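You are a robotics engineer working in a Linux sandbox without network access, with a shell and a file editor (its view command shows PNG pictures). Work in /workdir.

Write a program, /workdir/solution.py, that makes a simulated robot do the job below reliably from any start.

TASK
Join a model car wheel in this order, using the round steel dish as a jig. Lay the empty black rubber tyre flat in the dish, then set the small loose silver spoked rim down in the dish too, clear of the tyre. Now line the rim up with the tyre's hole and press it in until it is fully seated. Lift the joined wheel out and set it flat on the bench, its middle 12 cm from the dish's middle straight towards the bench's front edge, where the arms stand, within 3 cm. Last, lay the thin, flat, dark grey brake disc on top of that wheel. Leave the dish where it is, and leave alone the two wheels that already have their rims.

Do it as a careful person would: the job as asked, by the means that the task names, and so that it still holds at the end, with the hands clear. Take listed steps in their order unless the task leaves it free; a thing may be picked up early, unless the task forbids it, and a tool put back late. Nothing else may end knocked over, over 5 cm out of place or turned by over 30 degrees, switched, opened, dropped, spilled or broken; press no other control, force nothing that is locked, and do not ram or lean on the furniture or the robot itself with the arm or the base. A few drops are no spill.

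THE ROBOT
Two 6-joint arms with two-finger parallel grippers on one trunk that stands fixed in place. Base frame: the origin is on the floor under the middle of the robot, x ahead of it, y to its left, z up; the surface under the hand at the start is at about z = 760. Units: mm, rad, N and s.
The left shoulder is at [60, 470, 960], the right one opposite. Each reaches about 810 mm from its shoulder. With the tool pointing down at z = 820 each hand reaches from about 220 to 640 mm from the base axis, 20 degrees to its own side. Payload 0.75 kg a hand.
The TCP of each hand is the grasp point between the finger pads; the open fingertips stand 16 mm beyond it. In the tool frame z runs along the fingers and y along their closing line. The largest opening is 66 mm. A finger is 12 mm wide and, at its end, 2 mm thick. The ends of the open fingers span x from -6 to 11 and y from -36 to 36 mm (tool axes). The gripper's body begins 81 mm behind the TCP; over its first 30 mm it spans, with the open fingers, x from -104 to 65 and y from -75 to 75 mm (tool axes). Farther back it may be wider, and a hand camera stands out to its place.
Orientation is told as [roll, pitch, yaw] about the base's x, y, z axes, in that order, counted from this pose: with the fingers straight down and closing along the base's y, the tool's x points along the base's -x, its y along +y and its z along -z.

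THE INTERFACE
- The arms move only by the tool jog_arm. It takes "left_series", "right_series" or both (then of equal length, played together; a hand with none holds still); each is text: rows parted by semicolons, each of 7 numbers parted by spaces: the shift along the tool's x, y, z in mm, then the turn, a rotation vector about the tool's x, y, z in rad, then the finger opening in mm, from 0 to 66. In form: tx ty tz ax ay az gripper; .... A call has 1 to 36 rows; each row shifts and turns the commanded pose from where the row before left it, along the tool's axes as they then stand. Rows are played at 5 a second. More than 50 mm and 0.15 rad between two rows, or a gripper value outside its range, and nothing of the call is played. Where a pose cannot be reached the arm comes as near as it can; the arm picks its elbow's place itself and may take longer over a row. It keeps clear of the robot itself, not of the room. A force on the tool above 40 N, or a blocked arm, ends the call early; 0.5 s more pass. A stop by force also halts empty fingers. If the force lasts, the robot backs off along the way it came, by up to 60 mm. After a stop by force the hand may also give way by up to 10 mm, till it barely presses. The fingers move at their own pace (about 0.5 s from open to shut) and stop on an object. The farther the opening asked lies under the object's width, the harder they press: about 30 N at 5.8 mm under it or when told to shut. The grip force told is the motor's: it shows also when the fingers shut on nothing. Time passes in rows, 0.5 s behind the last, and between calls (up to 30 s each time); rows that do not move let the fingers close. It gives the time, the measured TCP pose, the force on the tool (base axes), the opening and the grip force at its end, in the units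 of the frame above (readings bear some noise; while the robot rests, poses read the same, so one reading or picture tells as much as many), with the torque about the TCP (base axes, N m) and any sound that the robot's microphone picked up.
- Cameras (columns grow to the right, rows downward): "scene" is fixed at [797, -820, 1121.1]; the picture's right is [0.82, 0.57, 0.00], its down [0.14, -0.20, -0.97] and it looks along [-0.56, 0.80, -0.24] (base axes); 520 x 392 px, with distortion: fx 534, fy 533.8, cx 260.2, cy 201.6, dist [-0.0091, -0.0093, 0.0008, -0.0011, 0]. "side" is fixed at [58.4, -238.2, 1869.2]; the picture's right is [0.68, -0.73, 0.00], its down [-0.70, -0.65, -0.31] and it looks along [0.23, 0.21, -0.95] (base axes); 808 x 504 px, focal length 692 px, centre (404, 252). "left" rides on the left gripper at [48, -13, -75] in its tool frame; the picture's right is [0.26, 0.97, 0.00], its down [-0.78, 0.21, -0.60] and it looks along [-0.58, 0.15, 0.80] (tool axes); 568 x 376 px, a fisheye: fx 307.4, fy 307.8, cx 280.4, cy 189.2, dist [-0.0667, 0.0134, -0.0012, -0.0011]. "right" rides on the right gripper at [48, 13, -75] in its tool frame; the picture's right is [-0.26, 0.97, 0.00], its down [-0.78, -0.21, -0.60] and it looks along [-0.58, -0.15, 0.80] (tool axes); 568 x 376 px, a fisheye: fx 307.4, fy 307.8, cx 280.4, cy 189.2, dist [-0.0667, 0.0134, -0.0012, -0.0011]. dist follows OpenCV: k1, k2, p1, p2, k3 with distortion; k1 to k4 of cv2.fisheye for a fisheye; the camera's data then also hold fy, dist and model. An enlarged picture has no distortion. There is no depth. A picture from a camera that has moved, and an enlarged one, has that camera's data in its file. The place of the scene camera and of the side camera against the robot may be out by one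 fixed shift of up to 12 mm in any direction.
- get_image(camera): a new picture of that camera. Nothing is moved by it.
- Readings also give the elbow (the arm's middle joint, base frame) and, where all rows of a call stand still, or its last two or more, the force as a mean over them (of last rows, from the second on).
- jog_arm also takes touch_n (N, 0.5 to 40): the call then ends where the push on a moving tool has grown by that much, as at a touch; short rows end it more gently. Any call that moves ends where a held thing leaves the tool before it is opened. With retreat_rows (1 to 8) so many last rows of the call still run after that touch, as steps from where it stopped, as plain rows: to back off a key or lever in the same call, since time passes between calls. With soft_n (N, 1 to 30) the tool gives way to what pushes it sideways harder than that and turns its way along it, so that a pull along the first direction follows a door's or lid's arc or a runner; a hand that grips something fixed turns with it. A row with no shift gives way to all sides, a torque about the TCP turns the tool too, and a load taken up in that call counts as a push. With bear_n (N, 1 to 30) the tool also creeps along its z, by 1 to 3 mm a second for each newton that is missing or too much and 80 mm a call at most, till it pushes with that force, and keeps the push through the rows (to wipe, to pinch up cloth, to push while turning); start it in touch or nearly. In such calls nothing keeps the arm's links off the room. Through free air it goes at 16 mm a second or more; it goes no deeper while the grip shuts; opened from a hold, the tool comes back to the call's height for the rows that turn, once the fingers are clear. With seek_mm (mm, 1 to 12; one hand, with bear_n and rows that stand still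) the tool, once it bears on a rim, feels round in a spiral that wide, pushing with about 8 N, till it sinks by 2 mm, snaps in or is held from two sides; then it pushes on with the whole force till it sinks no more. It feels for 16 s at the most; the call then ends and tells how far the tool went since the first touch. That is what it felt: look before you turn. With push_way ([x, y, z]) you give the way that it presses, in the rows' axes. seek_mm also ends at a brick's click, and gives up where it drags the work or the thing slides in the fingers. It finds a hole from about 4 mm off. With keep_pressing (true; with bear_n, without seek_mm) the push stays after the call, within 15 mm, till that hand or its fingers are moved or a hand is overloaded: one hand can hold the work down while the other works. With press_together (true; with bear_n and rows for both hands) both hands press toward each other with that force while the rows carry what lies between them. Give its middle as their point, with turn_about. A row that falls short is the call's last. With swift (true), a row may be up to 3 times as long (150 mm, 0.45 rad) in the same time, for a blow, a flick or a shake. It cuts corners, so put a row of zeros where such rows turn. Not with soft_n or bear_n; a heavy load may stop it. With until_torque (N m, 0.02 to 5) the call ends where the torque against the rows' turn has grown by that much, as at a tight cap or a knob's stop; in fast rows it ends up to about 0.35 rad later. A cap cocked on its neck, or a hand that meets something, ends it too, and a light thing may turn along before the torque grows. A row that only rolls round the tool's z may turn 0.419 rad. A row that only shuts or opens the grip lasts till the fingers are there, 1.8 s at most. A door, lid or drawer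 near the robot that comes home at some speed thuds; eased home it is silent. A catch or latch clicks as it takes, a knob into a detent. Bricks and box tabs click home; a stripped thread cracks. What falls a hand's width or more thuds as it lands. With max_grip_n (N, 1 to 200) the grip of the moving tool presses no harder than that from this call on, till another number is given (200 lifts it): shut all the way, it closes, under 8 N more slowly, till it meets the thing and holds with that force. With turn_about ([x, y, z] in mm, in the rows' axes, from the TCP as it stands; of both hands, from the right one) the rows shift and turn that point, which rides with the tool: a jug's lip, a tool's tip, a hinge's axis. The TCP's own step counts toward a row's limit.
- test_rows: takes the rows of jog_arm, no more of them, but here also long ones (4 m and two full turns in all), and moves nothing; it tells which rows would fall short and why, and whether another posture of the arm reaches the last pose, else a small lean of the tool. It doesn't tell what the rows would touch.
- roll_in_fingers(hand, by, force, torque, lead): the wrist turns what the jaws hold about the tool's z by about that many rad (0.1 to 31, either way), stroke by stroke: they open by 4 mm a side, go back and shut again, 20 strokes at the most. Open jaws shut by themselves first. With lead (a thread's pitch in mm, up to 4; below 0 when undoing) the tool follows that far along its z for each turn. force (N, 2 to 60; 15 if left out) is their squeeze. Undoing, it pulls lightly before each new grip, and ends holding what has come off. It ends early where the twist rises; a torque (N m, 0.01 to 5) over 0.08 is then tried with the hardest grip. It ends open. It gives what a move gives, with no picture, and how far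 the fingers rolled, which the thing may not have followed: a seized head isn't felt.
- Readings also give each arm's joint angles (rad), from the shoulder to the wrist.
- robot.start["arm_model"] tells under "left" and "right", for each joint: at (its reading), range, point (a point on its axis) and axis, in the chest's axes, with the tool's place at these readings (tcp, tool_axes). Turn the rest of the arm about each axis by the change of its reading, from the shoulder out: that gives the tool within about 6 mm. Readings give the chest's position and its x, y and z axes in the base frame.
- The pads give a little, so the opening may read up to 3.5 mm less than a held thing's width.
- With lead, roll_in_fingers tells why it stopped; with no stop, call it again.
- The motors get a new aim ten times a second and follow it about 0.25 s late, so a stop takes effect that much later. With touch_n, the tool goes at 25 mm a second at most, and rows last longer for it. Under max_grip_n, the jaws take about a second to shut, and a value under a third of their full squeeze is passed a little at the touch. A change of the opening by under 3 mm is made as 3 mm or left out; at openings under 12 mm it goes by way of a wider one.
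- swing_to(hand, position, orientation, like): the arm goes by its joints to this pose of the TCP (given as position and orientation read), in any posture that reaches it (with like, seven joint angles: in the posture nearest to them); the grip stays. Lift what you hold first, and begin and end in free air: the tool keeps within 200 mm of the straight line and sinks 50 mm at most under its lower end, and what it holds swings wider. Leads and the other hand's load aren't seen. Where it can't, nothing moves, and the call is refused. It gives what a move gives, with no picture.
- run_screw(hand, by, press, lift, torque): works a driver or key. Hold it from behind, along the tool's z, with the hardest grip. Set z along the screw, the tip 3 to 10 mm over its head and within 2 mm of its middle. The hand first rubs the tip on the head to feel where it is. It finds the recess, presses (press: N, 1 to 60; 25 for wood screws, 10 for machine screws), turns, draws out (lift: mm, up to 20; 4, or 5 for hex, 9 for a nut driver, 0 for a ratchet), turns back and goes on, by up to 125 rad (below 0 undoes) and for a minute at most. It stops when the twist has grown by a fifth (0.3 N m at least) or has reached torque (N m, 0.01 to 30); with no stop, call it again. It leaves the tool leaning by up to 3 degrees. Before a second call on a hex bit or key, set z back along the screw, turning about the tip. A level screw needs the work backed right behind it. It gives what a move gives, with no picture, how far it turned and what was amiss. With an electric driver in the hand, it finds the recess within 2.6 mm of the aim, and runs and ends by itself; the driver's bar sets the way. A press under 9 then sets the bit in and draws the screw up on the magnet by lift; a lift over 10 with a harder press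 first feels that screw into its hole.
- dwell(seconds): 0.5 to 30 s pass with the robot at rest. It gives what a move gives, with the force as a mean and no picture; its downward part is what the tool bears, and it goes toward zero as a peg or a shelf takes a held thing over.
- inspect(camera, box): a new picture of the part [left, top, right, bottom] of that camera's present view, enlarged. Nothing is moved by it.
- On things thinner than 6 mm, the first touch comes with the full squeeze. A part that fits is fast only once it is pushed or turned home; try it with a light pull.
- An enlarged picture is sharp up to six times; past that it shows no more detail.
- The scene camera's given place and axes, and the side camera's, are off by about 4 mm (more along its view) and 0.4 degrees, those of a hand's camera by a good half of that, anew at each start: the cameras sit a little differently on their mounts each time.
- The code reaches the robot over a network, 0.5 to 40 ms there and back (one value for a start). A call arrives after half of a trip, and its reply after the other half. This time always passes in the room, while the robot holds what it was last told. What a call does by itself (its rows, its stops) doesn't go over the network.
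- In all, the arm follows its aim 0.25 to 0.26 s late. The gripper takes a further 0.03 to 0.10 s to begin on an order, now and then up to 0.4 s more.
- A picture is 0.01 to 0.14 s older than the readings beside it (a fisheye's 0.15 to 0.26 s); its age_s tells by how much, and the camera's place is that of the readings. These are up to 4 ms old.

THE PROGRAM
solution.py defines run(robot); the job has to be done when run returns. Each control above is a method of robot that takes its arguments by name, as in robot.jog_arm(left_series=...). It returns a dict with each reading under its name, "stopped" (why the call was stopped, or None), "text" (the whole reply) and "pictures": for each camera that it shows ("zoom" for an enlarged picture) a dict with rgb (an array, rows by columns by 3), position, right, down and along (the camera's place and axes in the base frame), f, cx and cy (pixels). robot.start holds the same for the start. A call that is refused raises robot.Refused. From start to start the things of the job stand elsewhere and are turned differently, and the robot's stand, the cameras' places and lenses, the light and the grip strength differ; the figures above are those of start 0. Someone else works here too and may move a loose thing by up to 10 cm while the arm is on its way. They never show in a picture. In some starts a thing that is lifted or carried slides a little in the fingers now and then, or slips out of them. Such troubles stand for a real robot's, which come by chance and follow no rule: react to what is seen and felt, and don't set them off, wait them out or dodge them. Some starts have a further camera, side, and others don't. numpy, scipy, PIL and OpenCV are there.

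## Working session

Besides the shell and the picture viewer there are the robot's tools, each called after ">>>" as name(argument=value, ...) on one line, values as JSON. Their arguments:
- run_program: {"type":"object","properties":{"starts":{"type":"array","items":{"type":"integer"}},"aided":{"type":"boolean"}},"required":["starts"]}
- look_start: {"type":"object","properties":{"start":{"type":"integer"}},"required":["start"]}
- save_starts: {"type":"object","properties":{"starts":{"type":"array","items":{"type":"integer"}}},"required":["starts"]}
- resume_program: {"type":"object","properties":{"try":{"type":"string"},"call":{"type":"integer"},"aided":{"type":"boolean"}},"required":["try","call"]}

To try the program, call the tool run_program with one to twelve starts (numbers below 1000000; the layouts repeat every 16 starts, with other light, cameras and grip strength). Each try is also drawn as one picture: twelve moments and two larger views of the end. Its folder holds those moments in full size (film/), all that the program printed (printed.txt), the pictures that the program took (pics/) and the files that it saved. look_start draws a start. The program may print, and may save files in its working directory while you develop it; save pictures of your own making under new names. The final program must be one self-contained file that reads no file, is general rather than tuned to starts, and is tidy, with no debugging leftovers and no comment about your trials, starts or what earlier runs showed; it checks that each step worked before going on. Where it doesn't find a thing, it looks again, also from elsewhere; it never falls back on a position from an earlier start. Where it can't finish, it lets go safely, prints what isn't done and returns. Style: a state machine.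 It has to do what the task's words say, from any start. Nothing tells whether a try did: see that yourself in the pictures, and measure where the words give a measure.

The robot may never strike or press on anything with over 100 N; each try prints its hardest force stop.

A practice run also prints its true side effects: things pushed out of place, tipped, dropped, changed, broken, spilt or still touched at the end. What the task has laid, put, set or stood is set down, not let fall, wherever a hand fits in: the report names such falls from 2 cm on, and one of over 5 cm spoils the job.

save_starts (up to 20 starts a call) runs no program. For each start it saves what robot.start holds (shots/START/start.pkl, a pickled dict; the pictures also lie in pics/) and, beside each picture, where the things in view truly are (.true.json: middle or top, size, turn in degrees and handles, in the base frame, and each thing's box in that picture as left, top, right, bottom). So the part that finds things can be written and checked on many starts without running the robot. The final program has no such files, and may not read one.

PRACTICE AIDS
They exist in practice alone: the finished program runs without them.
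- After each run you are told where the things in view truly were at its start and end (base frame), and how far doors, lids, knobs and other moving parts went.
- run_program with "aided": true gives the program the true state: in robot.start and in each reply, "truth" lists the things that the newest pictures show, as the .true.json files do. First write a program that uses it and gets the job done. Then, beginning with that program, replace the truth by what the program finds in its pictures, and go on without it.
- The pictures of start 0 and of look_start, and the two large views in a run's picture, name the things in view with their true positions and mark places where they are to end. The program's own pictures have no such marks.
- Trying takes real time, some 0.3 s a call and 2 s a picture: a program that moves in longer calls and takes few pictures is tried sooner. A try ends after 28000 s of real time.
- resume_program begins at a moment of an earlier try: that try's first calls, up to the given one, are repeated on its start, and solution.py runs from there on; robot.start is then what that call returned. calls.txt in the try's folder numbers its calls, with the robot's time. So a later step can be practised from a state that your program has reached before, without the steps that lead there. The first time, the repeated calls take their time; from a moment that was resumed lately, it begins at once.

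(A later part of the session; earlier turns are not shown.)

```bash
cd /workdir && ls && ls runs && cat build.sh && cat src/a_kin.py && cat src/c_arm.py
```

```text
__pycache__
build.sh
cal1.py
cal2.py
core.py
dev.py
ex.py
fing.py
jarm.py
kin.py
lib.py
mont.py
obs.pkl
pics
pv.py
rect.py
runs
shots
showp.py
solution.py
src
start0
t_ba.py
t_scan.py
t_tau.py
t_tau2.py
v
vis.py
002_start0
003_start0
003_start1
004_start0
005_start3
006_start13
006_start3
006_start4
006_start6
007_start4
008_start4
009_start4
010_start4
011_start4
012_start4
013_start4
#!/bin/bash
cd /workdir; cat src/[a-z]_*.py > core.py
import cv2
import numpy as np
from scipy.ndimage import map_coordinates
from scipy.optimize import least_squares, minimize
from scipy.spatial.transform import Rotation

# ---------------------------------------------------------------- kinematics

SIGN = {"right": 1, "left": -1}
UP = np.array([0.0, 0.0, 1.0])
TOOL_DOWN = np.diag([-1.0, 1.0, -1.0])
UPPER_ARM = np.array([60.0, 0.0, 300.0])
FOREARM = 300.0
WRIST_TO_TCP = 199.8


def rot_y(a):
    c, s = np.cos(a), np.sin(a)
    return np.array([[c, 0, s], [0, 1, 0], [-s, 0, c]])


def rot_z(a):
    c, s = np.cos(a), np.sin(a)
    return np.array([[c, -s, 0], [s, c, 0], [0, 0, 1.0]])


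def unit(v):
    return v / np.linalg.norm(v)


def gap(a, b):
    """Distance of two points as seen from above."""
    return float(np.hypot(a[0] - b[0], a[1] - b[1]))


def level(point, z):
    return np.array([point[0], point[1], z], float)


def shoulder(side):
    return np.array([60.0, -470.0 * SIGN[side], 960.0])


def forward(side, q):
    """Position and axes of the TCP at six joint angles."""
    m = SIGN[side]
    R = rot_z(m * q[0]) @ rot_y(q[1])
    p = shoulder(side) + R @ UPPER_ARM
    R = R @ rot_y(q[2])
    p = p + R[:, 2] * FOREARM
    R = R @ rot_z(m * q[3]) @ rot_y(q[4]) @ rot_z(m * q[5])
    return p + R[:, 2] * WRIST_TO_TCP, R


def inverse(side, p, R, roll_near=2.0):
    """Joint angles for a TCP pose, elbow up; None where it is out of reach."""
    m = SIGN[side]
    w = p - R[:, 2] * WRIST_TO_TCP - shoulder(side)
    heading, radius = np.arctan2(w[1], w[0]), np.hypot(w[0], w[1])
    upper, crank = np.linalg.norm(UPPER_ARM), np.arctan2(UPPER_ARM[0], UPPER_ARM[2])
    cos_bend = (w @ w - upper ** 2 - FOREARM ** 2) / (2 * upper * FOREARM)
    if abs(cos_bend) > 1:
        return None
    bend = np.arccos(cos_bend)
    lift = np.arctan2(radius, w[2]) - np.arctan2(FOREARM * np.sin(bend), upper + FOREARM * cos_bend)
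    W = (rot_z(heading) @ rot_y(lift + bend)).T @ R
    roll = m * np.arctan2(W[2, 1], -W[2, 0])
    roll += 2 * np.pi * np.round((roll_near - roll) / (2 * np.pi))
    return np.array([m * heading, lift - crank, bend + crank, m * np.arctan2(W[1, 2], W[0, 2]),
                     np.arccos(np.clip(W[2, 2], -1, 1)), roll])


def leaned(heading, lean):
    """Tool axes with level jaws, the fingers leaning towards `heading` and the camera above them."""
    return rot_z(heading) @ rot_y(np.pi - lean) @ rot_z(np.pi)


def jacobian(side, q):
    """How the TCP shifts (mm) and turns (rad) for a turn of each joint."""
    p, R = forward(side, q)
    moved = [forward(side, q + 1e-4 * step) for step in np.eye(6)]
    return np.array([np.r_[p1 - p, turn_between(R, R1)] for p1, R1 in moved]).T / 1e-4


def turn_between(R0, R1):
    return Rotation.from_matrix(R1 @ R0.T).as_rotvec()


def read_pose(reply, side):
    axes = Rotation.from_euler("xyz", reply[side + "_orientation"]).as_matrix() @ TOOL_DOWN
    return np.array(reply[side + "_position"], float), axes


def read_joints(reply, side):
    """The coarse joint readings, refined by the finer reading of the pose."""
    q = np.array(reply[side + "_joint angles"], float)[[0, 1, 3, 4, 5, 6]]
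    (p, R), (p_read, R_read) = forward(side, q), read_pose(reply, side)
    weights = np.array([0.006] * 3 + [1.5] * 3)
    J = weights[:, None] * jacobian(side, q)
    return q + np.linalg.solve(J.T @ J + np.eye(6), J.T @ (weights * np.r_[p_read - p, turn_between(R, R_read)]))

# ----------------------------------------------------------------------- arm

# A joint slides only once its aim lies farther from it than its dead band, counted from its sag.
DEAD_BAND = np.array([2.1, 19.0, 8.0, 3.5, 4.5, 4.0]) * 1e-3
SAG = np.array([0, -11.0, 0, 0, 0, 0]) * 1e-3
STIFFNESS = np.array([150.0, 165.0, 190.0, 25.0, 95.0, 10.0])
IDLE_TORQUE = np.array([0, 0.8, 0.1, 0, 0, 0])
TORQUE_TRUST = np.array([0.15, 0.7, 0.7, 0.5, 0.7, 0.0])
WORTH_MOVING = np.array([0.4, 0.6, 3.0, 4.0, 1.2, 8.0]) * 1e-3
FINE_JOINTS = [0, 1, 4]
GRIP = np.array([1.5, 0.0, 16.0])
TIP_HEEL = 3.95
TIPS_BOX = [170, 50, 400, 200]


class Interrupted(Exception):
    """The robot ended a move early."""


def tip_offset(R):
    """From the TCP to the point between the fingertips, level with their lowest corner."""
    return R @ GRIP - TIP_HEEL * abs(R[2, 0]) * UP


class Arm:
    """One arm with its camera. `errors` holds its true joint angles less the read ones, and its stand's shift."""

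    def __init__(self, robot, side):
        self.robot, self.side = robot, side
        self.errors = np.zeros(9)
        self.opening = 66.0
        self.note(robot.start)
        self.aim = self.joints.copy()
        p, R = read_pose(robot.start, side)
        picture = robot.start["pictures"][side]
        self.eye = (picture["position"] - p) @ R
        self.eye_axes = R.T @ np.stack([picture["right"], picture["down"], picture["along"]], 1)
        self.wide = None

    def note(self, reply):
        self.joints = read_joints(reply, self.side)
        self.width = reply[self.side + "_grip_width"]
        self.reply = reply

    def tool(self, joints=None, errors=None):
        errors = self.errors if errors is None else errors
        p, R = forward(self.side, (self.joints if joints is None else joints) + errors[:6])
        return p + errors[6:], R

    def tip(self, joints=None, errors=None):
        p, R = self.tool(joints, errors)
        return p + tip_offset(R)

    def camera(self, joints=None, errors=None):
        p, R = self.tool(joints, errors)
        return p + R @ self.eye, R @ self.eye_axes

    def solve(self, point, R):
        """Joint readings that bring the fingertips to a point; None if that strains the arm."""
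        q = inverse(self.side, point - tip_offset(R) - self.errors[6:], R)
        if q is None:
            return None
        q -= self.errors[:6]
        return q if q[2] > 0.6 and q[4] > 0.25 and abs(q[3]) < 1.5 and abs(q[5]) < 2.97 else None

    def bearing(self, point):
        offset = point - shoulder(self.side)
        return np.arctan2(offset[1], offset[0])

    def grasp_axes(self, point, lean, turn):
        return leaned(self.bearing(point) + SIGN[self.side] * turn, lean)

    def least_lean(self, point, turn, elbow=0.95):
        """The most upright lean at which the fingertips reach a point and the air above it."""
        for lean in np.radians(np.arange(0, 46, 1.0)):
            R = self.grasp_axes(point, lean, turn)
            low, high = self.solve(point, R), self.solve(point + 45 * UP, R)
            if low is not None and high is not None and low[2] > elbow:
                return lean
        return None

    def play(self, aims, rest=1, **options):
        """Send the joints' aims as rows, split where a step is too long for one."""
        rows, start = [], self.aim
        for aim in aims:
            (p0, R0), (p1, R1) = forward(self.side, start), forward(self.side, aim)
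            parts = int(max(np.linalg.norm(p1 - p0) / 44, Rotation.from_matrix(R0.T @ R1).magnitude() / 0.13)) + 1
            for part in range(1, parts + 1):
                p1, R1 = forward(self.side, start + (aim - start) * part / parts)
                rows.append([*((p1 - p0) @ R0), *Rotation.from_matrix(R0.T @ R1).as_rotvec(), self.opening])
                p0, R0 = p1, R1
            start = aim
        rows += [[0] * 6 + [self.opening]] * rest
        self.aim, self.wide = start, None
        for first in range(0, len(rows), 36):
            text = ";".join(" ".join(f"{x:.6f}" for x in row) for row in rows[first:first + 36])
            self.note(self.robot.jog_arm(**{self.side + "_series": text}, **options))
            if self.reply["stopped"]:
                raise Interrupted(self.reply["stopped"])

    def resync(self, trust=TORQUE_TRUST):
        """In free air the friction in the force reading tells where the joints' aims lie."""
        J = jacobian(self.side, self.joints)
        at_wrist = J[:3].T - np.cross(J[3:].T, forward(self.side, self.joints)[1][:, 2] * WRIST_TO_TCP)
        torque = at_wrist @ self.reply[self.side + "_force"] / 1000 + J[3:].T @ self.reply[self.side + "_ft_torque"]
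        slack = np.clip(self.aim - self.joints - SAG, -1.3 * DEAD_BAND, 1.3 * DEAD_BAND)
        self.aim = self.joints + SAG + slack + trust * ((IDLE_TORQUE - torque) / STIFFNESS - slack)

    def follow(self, path):
        """Run through joint angles, each joint aimed past its dead band."""
        aims, reached, way = [], self.joints, np.zeros(6)
        for q in path:
            moves = np.abs(q - reached) > np.where(np.sign(q - reached) == way, 0, WORTH_MOVING)
            way = np.where(moves, np.sign(q - reached), way)
            reached = np.where(moves, q, reached)
            aims.append(reached + SAG + way * DEAD_BAND)
        self.play(aims)
        self.resync()

    def go(self, point, R=None, pace=25.0):
        """Take the fingertips along a straight line, at about `pace` mm a row, easing in at the end."""
        start, R0 = self.tip(), self.tool()[1]
        R = R0 if R is None else R
        goal = self.solve(point, R)
        if goal is None:
            raise Trouble(f"the {self.side} hand can't reach {np.round(point)}")
        count = int(max(np.linalg.norm(point - start) / pace, np.abs(goal - self.joints).max() / 0.12) * 1.4) + 2
        path = []
        for share in np.sin(np.linspace(0, np.pi / 2, count + 1)[1:]):
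            q = self.joints + (goal - self.joints) * share
            for _ in range(2):
                q = q + self.fine_step(start + (point - start) * share - self.tip(q), q)
            path.append(q)
        self.follow(path)

    def fine_step(self, shift, q):
        """The turns of waist, shoulder and wrist that shift the fingertips by a small step."""
        tip = self.tip(q)
        slopes = np.stack([self.tip(q + 1e-3 * np.eye(6)[j]) - tip for j in FINE_JOINTS], 1) / 1e-3
        step = np.zeros(6)
        step[FINE_JOINTS] = np.linalg.solve(slopes, shift)
        return step

    def turn_joints(self, step):
        """A small step; the joints that have no part in it are aimed at the middle of their dead band."""
        way = np.sign(step) * (np.abs(step) > WORTH_MOVING)
        slack = way * np.maximum(way * (self.aim - self.joints - SAG), 0.85 * DEAD_BAND)
        self.play([self.joints + SAG + slack + np.abs(way) * step])

    def nudge(self, shift):
        self.turn_joints(self.fine_step(shift, self.joints))
        self.resync()

    def slope(self, point):
        """The way on which the shoulder alone lifts the fingertips from a point, for one mm of height."""
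        arm = point - shoulder(self.side)
        return UP - level(arm, 0) * arm[2] / (arm[0] ** 2 + arm[1] ** 2)

    def line_up(self, point, within, tries=4):
        """Bring the fingertips onto the line on which they will sink to a point."""
        for _ in range(tries):
            tip = self.tip()
            miss = point + (tip[2] - point[2]) * self.slope(point) - tip
            if np.linalg.norm(miss) < within:
                return True
            self.nudge(miss)
        return False

    def sink(self, lowest):
        """Lower the hand by the shoulder alone till it rests on something; False if it got down to `lowest`."""
        heights = [self.tip()[2]]
        while heights[-1] > lowest and len(heights) < 25:
            self.turn_joints(np.eye(6)[1] * 0.005)
            heights.append(self.tip()[2])
            if len(heights) > 2 and heights[-3] - heights[-1] < 0.7:
                self.turn_joints(np.zeros(6))
                return True
        return False

    def set_fingers(self, opening, rest=4, **options):
        self.opening = float(np.clip(opening, 0, 66))
        self.play([], rest, **options)

    def view_of(self, picture):
        hidden = finger_mask(picture, self.eye, self.eye_axes, self.width, 1.2)
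        return View(picture, *self.camera(), hidden)

    def look(self):
        """The wide view from where the hand stands."""
        if self.wide is None:
            self.wide = self.robot.get_image(camera=self.side)["pictures"][self.side]
            self.lens = self.wide
        return self.view_of(self.wide)

    def zoom(self, point, radius):
        """An enlarged view round a point; None where the point lies outside the picture."""
        origin, axes = self.camera()
        lens = self.robot.start["pictures"][self.side]
        u, v = to_pixels(lens, (point - origin) @ axes)
        height, width = lens["rgb"].shape[:2]
        half = min(max(40, radius * lens["f"] / np.linalg.norm(point - origin)), u, v, width - u, height - v)
        if half < 25:
            return None
        box = [int(x) for x in (u - half, v - half, u + half, v + half)]
        return self.view_of(self.robot.inspect(camera=self.side, box=box)["pictures"]["zoom"])

    def find_eye(self):
        """Measure where the camera sits on the hand; tells whether the fingertips showed clearly."""
        picture = self.robot.inspect(camera=self.side, box=TIPS_BOX)["pictures"]["zoom"]
        eye, share = fit_fingertips(picture, self.eye, self.eye_axes, self.width)
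        if share > 0.6:
            self.eye = eye
        return share > 0.6


class Trouble(Exception):
    """A step went wrong; the job looks again at how things stand."""
```

```bash
cd /workdir && cat src/b_vis.py && cat src/d_map.py
```

```text
# -------------------------------------------------------------------- vision

# Each part is a stack of level circles (radius, height above its foot).
OUTLINES = {
    "tyre": [(13.33, 2.6), (10.6, 10.0), (13.33, 7.4)],
    "rim": [(7.4, 0.0), (7.75, 7.7)],
    "disc": [(6.5, 0.0), (6.5, 1.8)],
    "dish": [(43.2, 16.5)],
}
SPOKE_HEIGHT = 7.3
TURNS = np.linspace(0, 2 * np.pi, 120, endpoint=False)
OUTWARD = np.stack([np.cos(TURNS), np.sin(TURNS), 0 * TURNS], 1)

# One finger in tool axes, y counted outward from its pad: three edges near the tip and two hulls.
FINGER_EDGES = [((6.0, 0, 16), (-1.0, 0, 16)), ((-3.2, 0.2, 14), (-13.2, 2.9, -14)),
                ((7.85, 2.9, 14), (12.6, 13.5, -10))]
FINGER_HULLS = [
    np.array([[7.45, 0, 16], [7.45, 2.05, 16], [-2.45, 0, 16], [-2.45, 2.05, 16],
              [19, 5.7, -42], [19, 27.6, -42], [-26, 6.5, -50], [-26, 31, -50]]),
    np.array([[x, y, z] for x, z in ((19, -36), (27, -43), (27, -66), (-30, -66), (-26, -50))
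              for y in (6.5, 32)]),
]


def to_pixels(picture, v):
    """Pixel places of points given in the camera's axes."""
    x, y, z = v[..., 0], v[..., 1], v[..., 2]
    if picture.get("model") == "fisheye":
        r = np.maximum(np.hypot(x, y), 1e-9)
        a = np.arctan2(r, z)
        k = picture["dist"]
        scale = a * (1 + k[0] * a ** 2 + k[1] * a ** 4 + k[2] * a ** 6 + k[3] * a ** 8) / r
        scale = np.where(a < 1.3, scale, 10 / r)
    else:
        scale = 1 / np.maximum(z, 1e-3)
    return np.stack([picture["cx"] + picture["f"] * x * scale,
                     picture["cy"] + picture.get("fy", picture["f"]) * y * scale], -1)


def on_finger(points, side, opening):
    return np.asarray(points, float) * [1, side, 1] + [0, side * opening / 2, 0]


def grey(picture):
    return cv2.GaussianBlur(picture["rgb"].astype(np.float32).mean(2), (0, 0), 0.7)


def pick_values(image, pixels, order=1):
    return map_coordinates(image, [pixels[..., 1], pixels[..., 0]], order=order)


def fit_fingertips(picture, origin, axes, opening):
    """The camera's true place on the hand, from the fingers' edges; also the share of edges that fit."""
    image = np.log(grey(picture) + 5)
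    share = np.linspace(0, 1, 12)[:, None]
    points, normals = [], []
    for side in (-1, 1):
        inside = to_pixels(picture, (on_finger([2, 2, 6], side, opening) - origin) @ axes)
        for a, b in FINGER_EDGES:
            edge = on_finger(a + share * np.subtract(b, a), side, opening)
            px = to_pixels(picture, (edge - origin) @ axes)
            normal = unit((px[-1] - px[0])[::-1] * [1, -1])
            points.append(edge)
            normals.append(np.tile(normal * np.sign(normal @ (px.mean(0) - inside)), (len(edge), 1)))
    points, normals = np.vstack(points), np.vstack(normals)
    px_per_mm = picture["f"] / 100

    across = np.arange(-7, 7.1, 0.5)
    places = origin + np.stack(np.meshgrid(across, across, np.arange(-12, 12.1, 3)), -1).reshape(-1, 3) @ axes.T
    px = to_pixels(picture, (points - places[:, None]) @ axes)
    step = normals * 0.5 * px_per_mm
    contrast = np.clip(pick_values(image, px + step) - pick_values(image, px - step), 0, 0.6)
    origin = places[contrast.mean(1).argmax()]

    image = grey(picture)
    for span in (1.2, 0.6):
        t = np.arange(-span * px_per_mm, span * px_per_mm, 0.25)
        px = to_pixels(picture, (points - origin) @ axes)
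        values = pick_values(image, px[:, None] + normals[:, None] * t[:, None])
        edge = px + normals * t[2:-2][(values[:, 4:] - values[:, :-4]).argmax(1)][:, None]
        fit = least_squares(lambda o: ((to_pixels(picture, (points - o) @ axes) - edge) * normals).sum(1),
                            origin, loss="cauchy", f_scale=0.7)
        origin = fit.x
    return origin, float(np.mean(np.abs(fit.fun) < 0.2 * px_per_mm))


def finger_mask(picture, origin, axes, opening, margin):
    mask = np.zeros(picture["rgb"].shape[:2], np.uint8)
    for side in (-1, 1):
        for hull in FINGER_HULLS:
            corners = on_finger(hull, side, opening)
            chords = [corners[:, None] + (corners - corners[:, None]) * t for t in (0, 0.25, 0.5)]
            v = (np.reshape(chords, (-1, 3)) - origin) @ axes
            px = np.clip(to_pixels(picture, v[v[:, 2] > 0.35 * np.hypot(v[:, 0], v[:, 1])]), -2e4, 2e4)
            if len(px) > 2:
                cv2.fillConvexPoly(mask, cv2.convexHull(px.astype(np.int32)), 1)
    size = 2 * int(np.ceil(margin * picture["f"] / 100)) + 1
    return cv2.dilate(mask, cv2.getStructuringElement(cv2.MORPH_ELLIPSE, (size, size)))


class View:
    """A hand camera's picture with the camera's true pose; the fingers are masked out."""

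    def __init__(self, picture, origin, axes, hidden):
        self.picture, self.origin, self.axes = picture, origin, axes
        self.image = grey(picture)
        self.free = (hidden == 0).astype(np.uint8)
        if picture.get("model") == "fisheye":
            rows, columns = np.indices(hidden.shape)
            self.free[np.hypot(columns - picture["cx"], rows - picture["cy"]) > 0.9 * picture["f"]] = 0
        self.free[[0, -1]] = 0
        self.free[:, [0, -1]] = 0

    def pixels(self, points):
        return to_pixels(self.picture, (np.asarray(points, float) - self.origin) @ self.axes)

    def sample(self, points):
        """Brightness at points in space, and whether each of them is in sight."""
        px = self.pixels(points)
        return pick_values(self.image, px), pick_values(self.free, px, order=0) > 0

    def resolution(self, point):
        return np.linalg.norm(point - self.origin) / self.picture["f"]

    def on_level(self, point, z):
        """Where the line of sight through a point meets a level."""
        return self.origin + (point - self.origin) * (z - self.origin[2]) / (point[2] - self.origin[2])

    def plan(self, corner, size, step):
        """A level patch redrawn as seen from straight above; x runs along the columns."""
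        x, y = np.meshgrid(np.arange(0, size[0], step), np.arange(0, size[1], step))
        values, seen = self.sample(corner + np.stack([x, y, 0 * x], -1))
        return values.astype(np.float32), seen


def silhouette(eye, foot, kind, z):
    """A part's outline as thrown from the eye onto the level z, one point for each outward direction."""
    radii, heights = np.array(OUTLINES[kind]).T
    centres = foot + heights[:, None] * UP
    scale = (z - eye[2]) / (centres[:, 2] - eye[2])
    centres, radii = eye + (centres - eye) * scale[:, None], radii * scale
    outer = (OUTWARD @ centres.T + radii).argmax(1)
    return centres[outer] + OUTWARD * radii[outer, None]


def search_outline(view, foot, kind, reach, step):
    """The place within reach where a part's outline has most brightness outside and least inside."""
    ring, out = silhouette(view.origin, foot, kind, foot[2] + OUTLINES[kind][-1][1])[::3], OUTWARD[::3]
    grid = np.arange(-reach, reach + 0.01, step)
    shifts = np.stack(np.meshgrid(grid, grid, [0]), -1).reshape(-1, 1, 3)
    outside, seen_outside = view.sample(shifts + ring + out * step)
    inside, seen_inside = view.sample(shifts + ring - out * step)
    contrast = np.clip(np.log((outside + 5) / (inside + 5)), -0.1, 0.3) * (seen_outside & seen_inside)
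    return foot + shifts[contrast.mean(1).argmax(), 0]


def fit_outline(view, foot, kind, by_size=False):
    """Refine a part's foot on its outline; gives it with the shares of the outline that fit and are in sight."""
    count = 3 if by_size else 2
    pixel = view.resolution(foot)
    for span in (2.5, 1.2, 0.6):
        span = max(span, 2.5 * pixel)
        z = foot[2] + OUTLINES[kind][-1][1]
        ring = silhouette(view.origin, foot, kind, z)
        t = np.arange(-span, span, pixel / 4)
        values, seen = view.sample(ring[:, None] + OUTWARD[:, None] * t[:, None])
        rise = values[:, 6:] - values[:, :-6]
        seen = seen.all(1)
        good = seen & (rise.max(1) > 0.04 * values.mean(1))
        if good.sum() < 20:
            return foot, 0.0, seen.mean()
        edge = ring + OUTWARD * t[3:-3][rise.argmax(1)][:, None]

        def misses(x):
            return ((silhouette(view.origin, np.r_[x, foot[count:]], kind, z) - edge) * OUTWARD).sum(1)[good]

        fit = least_squares(misses, foot[:count], loss="cauchy", f_scale=max(span / 6, pixel / 2))
        foot = np.r_[fit.x, foot[count:]]
    tolerance = max(0.3, 0.7 * pixel, 0.02 * OUTLINES[kind][0][0])
    return foot, np.sum(np.abs(fit.fun) < tolerance) / len(TURNS), seen.mean()


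def spokedness(view, hubs):
    """For each point, the share of the variation round it that repeats eight times a turn."""
    turns = np.linspace(0, 2 * np.pi, 64, endpoint=False)
    rings = np.arange(2.4, 6.3, 0.6)[:, None, None] * np.stack([np.cos(turns), np.sin(turns), 0 * turns], 1)
    values, seen = view.sample(np.asarray(hubs)[..., None, None, :] + rings)
    values = np.log(values + 10)
    mean = (values * seen).sum(-1, keepdims=True) / np.maximum(seen.sum(-1, keepdims=True), 1)
    power = np.abs(np.fft.rfft((values - mean) * seen)[..., 3:28]) ** 2
    spokes = power[..., 5::8].sum(-1) / (power.sum(-1) + 0.3)
    return spokes.mean(-1)


def find_spokes(view, foot, reach):
    """The foot of the rim whose spoked face lies within reach, and how clear the spokes are."""
    grid = np.arange(-reach, reach + 0.01, 0.5)
    hubs = foot + SPOKE_HEIGHT * UP + np.stack(np.meshgrid(grid, grid, [0]), -1).reshape(-1, 3)
    hub = hubs[spokedness(view, hubs).argmax()]
    fit = minimize(lambda xy: -spokedness(view, level(xy, hub[2])), hub[:2], method="Nelder-Mead",
                   options={"initial_simplex": hub[:2] + np.array([[0, 0], [0.3, 0], [0, 0.3]]), "xatol": 0.02})
    return level(fit.x, foot[2]), -float(fit.fun)


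def darkness(view, foot, kind, inner, outer):
    """Brightness between two radii on a part's top, as a share of the brightness round the part."""
    radius, height = OUTLINES[kind][-1]
    top = foot + height * UP
    inside, seen = view.sample(top + np.linspace(inner, outer, 5)[:, None, None] * OUTWARD)
    around, seen_around = view.sample(silhouette(view.origin, foot, kind, top[2]) + 4 * OUTWARD)
    if seen.sum() < 30 or seen_around.sum() < 10:
        return 1.0
    return float(inside[seen].mean() / np.percentile(around[seen_around], 70))


def scan(view, corner, size):
    """What in a wide picture may be one of the parts: a list of (kind, foot)."""
    values, seen = view.plan(corner + 4 * UP, size, 1.0)
    if seen.sum() < 1000:
        return []
    values[~seen] = 0
    bench = cv2.morphologyEx(cv2.blur(values, (3, 3)), cv2.MORPH_CLOSE, np.ones((41, 41), np.uint8))
    ratio = np.where(seen, values / np.maximum(bench, 1), 1)
    found = []

    def blobs(limit):
        mask = cv2.morphologyEx((ratio < limit).astype(np.uint8), cv2.MORPH_CLOSE,
                                cv2.getStructuringElement(cv2.MORPH_ELLIPSE, (7, 7)))
        for contour in cv2.findContours(mask, cv2.RETR_LIST, cv2.CHAIN_APPROX_NONE)[0]:
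            centre, radius = cv2.minEnclosingCircle(contour)
            if cv2.contourArea(cv2.convexHull(contour)) > 0.4 * np.pi * radius ** 2:
                yield corner + [centre[0], centre[1], 0], radius

    def add(kind, foot, reach, least):
        if any(k == kind and gap(f, foot) < 6 for k, f in found):
            return
        foot, fits, in_sight = fit_outline(view, search_outline(view, foot, kind, reach, 1.0), kind, kind != "rim")
        if fits > least and fits > 0.7 * in_sight and abs(foot[2] - corner[2]) < 0.2 * (view.origin[2] - corner[2]):
            height = OUTLINES[kind][-1][1]
            foot = level(view.on_level(foot + height * UP, corner[2] + height), corner[2])
            shade = darkness(view, foot, kind, 0, 0.6 * OUTLINES[kind][0][0])
            if SHADES[kind][0] < shade < SHADES[kind][1]:
                found.append((kind, foot))

    for foot, radius in blobs(0.5):
        if 10 < radius < 20:
            add("tyre", foot, 4, 0.5)
        if 4.5 < radius < 10:
            add("disc", foot, 3, 0.5)
    for limit in (0.7, 0.85):
        for foot, radius in blobs(limit):
            if 5 < radius < 16 and all(gap(f, foot) > 10 for k, f in found if k != "disc"):
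                if view.sample(foot + 5 * OUTWARD + 7 * UP)[1].all():
                    found.append(("rim", foot))
    for foot in dish_votes(view, corner, size):
        add("dish", foot, 5, 0.4)
    return found


SHADES = {"tyre": (0, 0.4), "disc": (0, 0.55), "dish": (0.3, 2)}


def dish_votes(view, corner, size, step=2.0):
    """The likeliest places for the dish: rings of its size that are darker inside than outside."""
    radius, height = OUTLINES["dish"][0]
    values, seen = view.plan(corner + height * UP, size, step)
    seen = cv2.erode(seen.astype(np.uint8), np.ones((3, 3), np.uint8))
    slopes = [cv2.Sobel(np.log(values + 5), cv2.CV_32F, *d, ksize=3) * seen for d in ((1, 0), (0, 1))]
    steep = np.maximum(np.hypot(*slopes), 0.4)
    y, x = np.mgrid[-26:27, -26:27] * step
    r = np.maximum(np.hypot(x, y), 1)
    ring = np.exp(-((r - radius) / 2.5) ** 2)
    votes = sum(cv2.filter2D(s / steep, -1, ring * d / r / ring.sum(), borderType=cv2.BORDER_CONSTANT)
                for s, d in zip(slopes, (x, y)))
    for _ in range(2):
        row, column = np.unravel_index(votes.argmax(), votes.shape)
        if votes[row, column] > 0.15:
            yield corner + [column * step, row * step, 0]
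        cv2.circle(votes, (int(column), int(row)), 12, 0, -1)



# ----------------------------------------------------------------------- map

BENCH = 760.0
ERROR_SPREAD = np.array([0.01, 0.012, 0.012, 0.04, 0.04, 0.05, 5.0, 5.0, 5.0])


def mark_height(kind):
    return SPOKE_HEIGHT if kind == "rim" else np.mean([h for _, h in OUTLINES[kind]])


class Mark:
    """A part at one resting place."""

    def __init__(self, kind, foot):
        self.kind, self.foot = kind, np.array(foot, float)


class Map:
    """Fits the arms' errors and the parts' places together to all that was seen and felt."""

    def __init__(self, arms):
        self.arms, self.sightings, self.touches = list(arms), [], []

    def sight(self, arm, view, mark, foot, spread):
        ray = unit((foot + mark_height(mark.kind) * UP - view.origin) @ view.axes)
        self.sightings.append((arm, arm.joints, mark, ray, spread))

    def touch(self, arm, z):
        self.touches.append((arm, arm.joints, z))

    def fit(self):
        """Updates arms and marks; gives each sighting's miss in mm."""
        marks = list({id(s[2]): s[2] for s in self.sightings}.values())
        split = 9 * len(self.arms)

        def misses(x):
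            errors = dict(zip(self.arms, x[:split].reshape(-1, 9) * ERROR_SPREAD))
            places = dict(zip(marks, x[split:].reshape(-1, 2)))
            cameras, sights = {}, []
            for arm, joints, mark, ray, _ in self.sightings:
                if id(joints) not in cameras:
                    cameras[id(joints)] = arm.camera(joints, errors[arm])
                origin, axes = cameras[id(joints)]
                v = (level(places[mark], mark.foot[2] + mark_height(mark.kind)) - origin) @ axes
                sights.append(v - ray * (v @ ray))
            return np.array(sights), np.array([arm.tip(q, errors[arm])[2] - z for arm, q, z in self.touches])

        def cost(x, scale):
            sights, touches = misses(x)
            sights = sights / np.array([s[4] for s in self.sightings])[:, None]
            size = np.maximum((sights ** 2).sum(1, keepdims=True), 1e-9) / scale ** 2
            return np.r_[(sights * np.sqrt(np.log1p(size) / size)).ravel(), np.arcsinh(touches / 0.5), x[:split]]

        x = np.concatenate([arm.errors / ERROR_SPREAD for arm in self.arms] + [m.foot[:2] for m in marks])
        for scale in (10.0, 2.0):
            x = least_squares(cost, x, args=(scale,), max_nfev=12, ftol=1e-4).x
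        for arm, errors in zip(self.arms, x[:split].reshape(-1, 9)):
            arm.errors = errors * ERROR_SPREAD
        for mark, place in zip(marks, x[split:].reshape(-1, 2)):
            mark.foot[:2] = place
        return np.linalg.norm(misses(x)[0], axis=1)
```

```bash
cd /workdir && cat dev.py && cat ex.py && cat solution.py && cat t_tau.py && cat showp.py && cat pv.py
```

```text
import pickle,copy,numpy as np,sys
np.set_printoptions(linewidth=200,suppress=True,precision=2)
N=dict(tyre='front model tyre',rim='front silver model wheel',dish='steel parts dish',disc='grey brake disc')
class Proxy:
    """logs every call"""
    def __init__(s,robot,n0=0):
        s._r=robot; s.start=robot.start; s.Refused=robot.Refused; s.log=[]; s.pics=[]; s.n=n0; s.tag=''; s.truth={}; s.arms={}
        s._t(robot.start); s.out=open('log.txt','w')
    def _t(s,r):
        for t in r.get('truth') or []:
            for k,n in N.items():
                if t['name']==n: s.truth[k]=t
    def T(s,k): return np.array(s.truth[k]['centre'],float)
    def say(s,*a): print('[%d]'%s.n,*a,file=s.out,flush=True)
    def __getattr__(s,name):
        if name.startswith('__'): raise AttributeError(name)
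        f=getattr(s._r,name)
        def call(**kw):
            r=f(**kw); s.n+=1; s._t(r)
            e=dict(n=s.n,name=name,kw=kw,tag=s.tag,r={k:v for k,v in r.items() if k not in('pictures','truth')},truth=copy.deepcopy(s.truth))
            s.log.append(e)
            for c,p in (r.get('pictures') or {}).items():
                a=s.arms.get(kw.get('camera'))
                st=dict(joints=a.joints,errors=a.errors.copy(),eye=a.eye.copy(),eye_axes=a.eye_axes,width=a.width,side=a.side) if a else None
                s.pics.append(dict(pic=p,tag='%d %s'%(s.n,s.tag),n=s.n,arm=st,truth=e['truth']))
            return r
        return call
    def save(s):
        pickle.dump(s.log,open('log.pkl','wb')); pickle.dump(s.pics,open('pics.pkl','wb'))
def dump(obj,px,name):
    class P(pickle.Pickler):
        def persistent_id(self,o): return 'robot' if o is px else None
    with open(name,'wb') as f: P(f).dump((obj,px.n,px.start,px.truth))
def load(px,name):
    class U(pickle.Unpickler):
        def persistent_load(self,p): return px
    obj,px.n,px.start,px.truth=U(open(name,'rb')).load(); return obj
import sys; sys.path.insert(0,'/workdir')
from core import *
from dev import *
class X: pass
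def measure(A,kind,guess,reach):
    v=A.zoom(guess+5*UP,OUTLINES[kind][0][0]+reach+5)
    if v is None: return None,None,0
    if kind=='rim': f,q=find_spokes(v,guess,reach); return v,f,q
    f,q,sn=fit_outline(v,search_outline(v,guess,kind,reach,0.7),kind); return v,f,q/max(sn,.01)
def survey(x,A):
    px=x.px; m=SIGN[A.side]; y0=x.marks['rim'].foot[1]-100
    first=True
    for P in ((370,y0-m*90,880),(450,y0-m*60,860),(430,y0+m*20,910),(350,y0+m*40,870),(380,y0-m*20,840)):
        P=np.array(P,float); A.opening=40; A.go(P,A.grasp_axes(P,A.least_lean(P,.3)+.08,.3),pace=40)
        if first: A.set_fingers(40,2); px.say('eye',A.find_eye(),A.eye); first=False
        v=A.look(); seen=[]
        for k,f in scan(v,np.array([200,-350,760.]),(440,740)):
            if k!='rim' and gap(f,x.marks[k].foot)<28: x.M.sight(A,v,x.marks[k],f,0.4); seen.append(k)
        if x.M.sightings: r=x.M.fit()
        v,f,q=measure(A,'rim',x.marks['rim'].foot,10)
        if q>.25: x.M.sight(A,v,x.marks['rim'],f,0.4); seen.append('rim')
        px.say('survey',seen,'%.2f'%q,A.tip()-P)
    r=x.M.fit(); px.say('fit',np.median(r),r.max(),A.errors[:6]*57.3,A.errors[6:],{k:(m.foot-px.T(k))[:2] for k,m in x.marks.items()})
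def settle(x,A,P,tol=.6,n=5):
    for i in range(n):
        e=P-A.tip()
        x.px.say(' settle',e,((A.aim-A.joints-SAG)/DEAD_BAND).round(1))
        if np.linalg.norm(e)<tol: break
        A.nudge(e)
def down(x,A,P,R,deeper=6):
    A.go(P+4*A.slope(P),R,pace=10); A.line_up(P,.8); n=x.px.n; ok=A.sink(P[2]-deeper); x.px.say(' down',ok,x.px.n-n,A.tip()-P,A.reply[A.side+'_force']); return ok
def pick(x,A,kind,lean,turn=.3,w=None):
    px=x.px; mk=x.marks[kind]; D=2*OUTLINES[kind][-1][0]; A.opening=w or D+12
    R=A.grasp_axes(mk.foot,lean,turn)
    for h in (40,14):
        A.go(mk.foot+h*UP,R); px.say('hover',h,A.tip()-mk.foot-h*UP)
        v,f,q=measure(A,kind,mk.foot,6); px.say('see',kind,f-mk.foot,'%.2f'%q)
        x.M.sight(A,v,mk,f,.2); x.M.fit()
    if down(x,A,mk.foot,R): x.M.touch(A,mk.foot[2]); x.M.fit(); px.say('touch',A.tip()-mk.foot)
    v,f,q=measure(A,kind,mk.foot,3); px.say('at',f-A.tip(),'%.2f'%q,px.T(kind))
    A.set_fingers(D-4); px.say('grip',A.width,A.reply[A.side+'_finger_force'],px.T(kind),A.tip()-mk.foot)
    A.go(level(A.tip(),mk.foot[2]+28),R,pace=10); px.say('lifted',A.width,px.T(kind),A.tip())
    v,f,q=measure(A,kind,A.tip(),4); px.say('held',f-A.tip(),'%.2f'%q,px.T(kind))
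def put(x,A,kind,P,lean,turn=.3,extra=6):
    px=x.px; R=A.grasp_axes(P,lean,turn)
    A.go(level(P,788),R,pace=20); px.say('over',A.tip()-level(P,788),A.width,px.T(kind))
    down(x,A,P,R); px.say('set',A.tip()-P,px.T(kind))
    A.set_fingers(A.width+extra+1); A.go(level(A.tip(),800),R,pace=10)
    v,f,q=measure(A,kind,P,4); px.say('put',f-P,'%.2f'%q,px.T(kind),px.truth[kind].get('tilt'),px.T('dish'))
    x.marks[kind]=Mark(kind,f); x.M.sight(A,v,x.marks[kind],f,.2)
def setup(px):
    x=X(); x.px=px; x.L=Arm(px,'left'); x.R=Arm(px,'right'); px.arms=dict(left=x.L,right=x.R); x.M=Map([x.L,x.R])
    x.marks={k:Mark(k,level(px.T(k),760)) for k in N}
    return x
def park(A):
    P=np.array([330,-SIGN[A.side]*350,900.]); A.go(P,A.grasp_axes(P,0,.3),pace=40)
def gapto(x,A,h,say=True):
    px=x.px; ty=x.marks['tyre']
    v=A.zoom(ty.foot+10*UP,24); fr,q=find_spokes(v,A.tip()-h*UP,3); ft,q2,sn=fit_outline(v,search_outline(v,ty.foot,'tyre',6,.5),'tyre'); fz=fit_outline(v,ft,'tyre',True)[0]
    if say: px.say('  look held',(fr-A.tip())[:2],'%.2f'%q,'tyre',(ft-ty.foot)[:2],'%.2f %.2f z%.1f'%(q2,sn,fz[2]-ft[2]),'est',fr-ft,'true',px.T('rim')-px.T('tyre')+UP,px.truth['rim']['tilt'])
    return fr,ft
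def press(x,A,f):
    q=A.joints; J=jacobian(A.side,q); p,R=forward(A.side,q); Jt=J[:3].T+np.cross(J[3:].T,tip_offset(R))
    A.play([q+SAG+Jt@[0,0,-f]/1000/STIFFNESS+np.eye(6)[1]*DEAD_BAND],rest=2)
def extra(A): return A.reply['text'].split('chest axes')[1].split(']]')[1].strip()
import sys; sys.path.insert(0,'/workdir')
from ex import *
def run(robot):
    px=Proxy(robot); rng=np.random.default_rng(0)
    try:
        x=setup(px); A=x.L; park(x.R); survey(x,A)
        dish=x.marks['dish'].foot; lean=A.least_lean(dish+[8,-8,0],.3); px.say('lean',lean*57.3)
        u=A.grasp_axes(dish,0,.3)[:,0]
        px.tag='tyre'; pick(x,A,'tyre',lean); put(x,A,'tyre',dish+11*u+3.7*UP,lean)
        px.tag='rim'; pick(x,A,'rim',lean); put(x,A,'rim',dish-15*u+3.7*UP,lean)
        rim=x.marks['rim']; ty=x.marks['tyre']; R=A.grasp_axes(rim.foot,lean,.3); px.tag='regrip'
        A.opening=24; A.go(rim.foot+14*UP,R); v,f,q=measure(A,'rim',rim.foot,4); px.say('see',f-rim.foot,q)
        A.go(f+6*UP,R,pace=8); settle(x,A,f+3.8*UP,tol=.8)
        A.set_fingers(9); px.say('grip',A.width,A.reply['left_finger_force'],A.tip()-f,px.T('rim'))
        h=A.tip()[2]-f[2]; top=ty.foot[2]+10
        A.go(level(A.tip(),top+h+8),R,pace=8); px.say('up',A.width,A.tip(),px.T('rim'))
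        px.tag='insert'; P=ty.foot.copy()
        for k in range(16):
            A.go(level(P,top+h+6),R,pace=8)
            fr,ft=gapto(x,A,h,False); ty.foot[:2]=ft[:2]; P=level(ft-(fr-A.tip()),top+h-1.2)
            a=rng.uniform(0,6.28); off=np.array([np.cos(a),np.sin(a),0])*(0 if k in(0,1,15) else rng.uniform(0,1.3))
            A.go(P+off+4*A.slope(P),R,pace=8); ok=A.line_up(P+off,.4); e=A.tip()-P; e=e-e[2]*A.slope(P)
            px.say('trial',k,'off',off[:2],'lined',e[:2],'h %.1f'%(A.tip()-P)[2]); gapto(x,A,h)
            A.sink(top-3); px.say('  depth %.1f'%(top+h-A.tip()[2]),(A.tip()-P)[:2],A.reply['left_force'],extra(A)); gapto(x,A,h)
            if k<15: A.go(level(A.tip(),top+h+6),R,pace=8)
        A.set_fingers(19); px.say('open',px.T('rim')-px.T('tyre'),extra(A)); A.go(level(A.tip(),795),R,pace=8); A.zoom(ty.foot+10*UP,24); px.say('off',px.truth['rim'],px.truth['tyre'])
        dump(x,px,'state2.pkl'); px.say('saved')
    finally: px.save()
import pickle,sys
from core import *
np.set_printoptions(linewidth=220,suppress=True,precision=1)
def table(d,s,side):
    L=pickle.load(open(f'runs/{d}/log.pkl','rb')); st=pickle.load(open(f'shots/{s}/start.pkl','rb'))
    p,R=read_pose(st,side); rows=[]
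    for e in L:
        if e['name']!='jog_arm' or side+'_series' not in e['kw']: continue
        rs=e['kw'][side+'_series'].split(';')
        for r in rs:
            r=np.array(r.split(),float); p=p+R@r[:3]; R=R@Rotation.from_rotvec(r[3:6]).as_matrix()
        r=e['r']; q=read_joints(r,side); J=jacobian(side,q)
        W=J[:3].T-np.cross(J[3:].T,forward(side,q)[1][:,2]*WRIST_TO_TCP); tau=W@r[side+'_force']/1000+J[3:].T@r[side+'_ft_torque']
        rows.append(dict(n=e['n'],p=p.copy(),R=R.copy(),aim=inverse(side,p,R),q=q,slack=(IDLE_TORQUE-tau)/STIFFNESS,k=len(rs),tip=forward(side,q)[0]))
    return rows
if __name__=='__main__':
  rows=table(sys.argv[1],int(sys.argv[2]),sys.argv[3]); i=lambda v:(v*1000).round().astype(int)
  for a,b in zip(rows[1:],rows):
    if int(sys.argv[4])<=a['n']<=int(sys.argv[5]):
        true=a['q']+a['slack']+SAG
        print(a['n'],a['k'],'daim',i(a['aim']-b['aim'])[:5],'dq',i(a['q']-b['q'])[:5],'slack',i(a['slack'])[:5],'true-dr',i(true-a['aim'])[:5],'dtip',a['tip']-b['tip'],'q3 %.2f'%a['q'][2])
import sys,pickle,cv2
from mont import mont
P=pickle.load(open(sys.argv[1]+'/pics.pkl','rb'))
sel=eval(sys.argv[2]); cols=int(sys.argv[3]); w=int(sys.argv[4]); g=float(sys.argv[5]) if len(sys.argv)>5 else 0.7
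I=[i for i,p in enumerate(P) if sel(i,p['tag'])]
mont([P[i]['pic']['rgb'][:,:,::-1].copy() for i in I],'v/m.png',cols,w,h=int(w*.67) if all(P[i]['tag']=='full' for i in I) else w,gamma=g,labels=['%d %s'%(i,P[i]['tag']) for i in I])
import pickle
from core import *
np.set_printoptions(linewidth=220,suppress=True,precision=2)
def loadviews(d):
    out=[]
    for p in pickle.load(open(f'runs/{d}/pics.pkl','rb')):
        a=p['arm']; A=Arm.__new__(Arm); A.__dict__.update(a); out.append((p,A))
    return out
def rect(v,c,half,n=500):
    vals,seen=v.plan(c-[half,half,0],(2*half,2*half),2*half/n); return vals,seen
```

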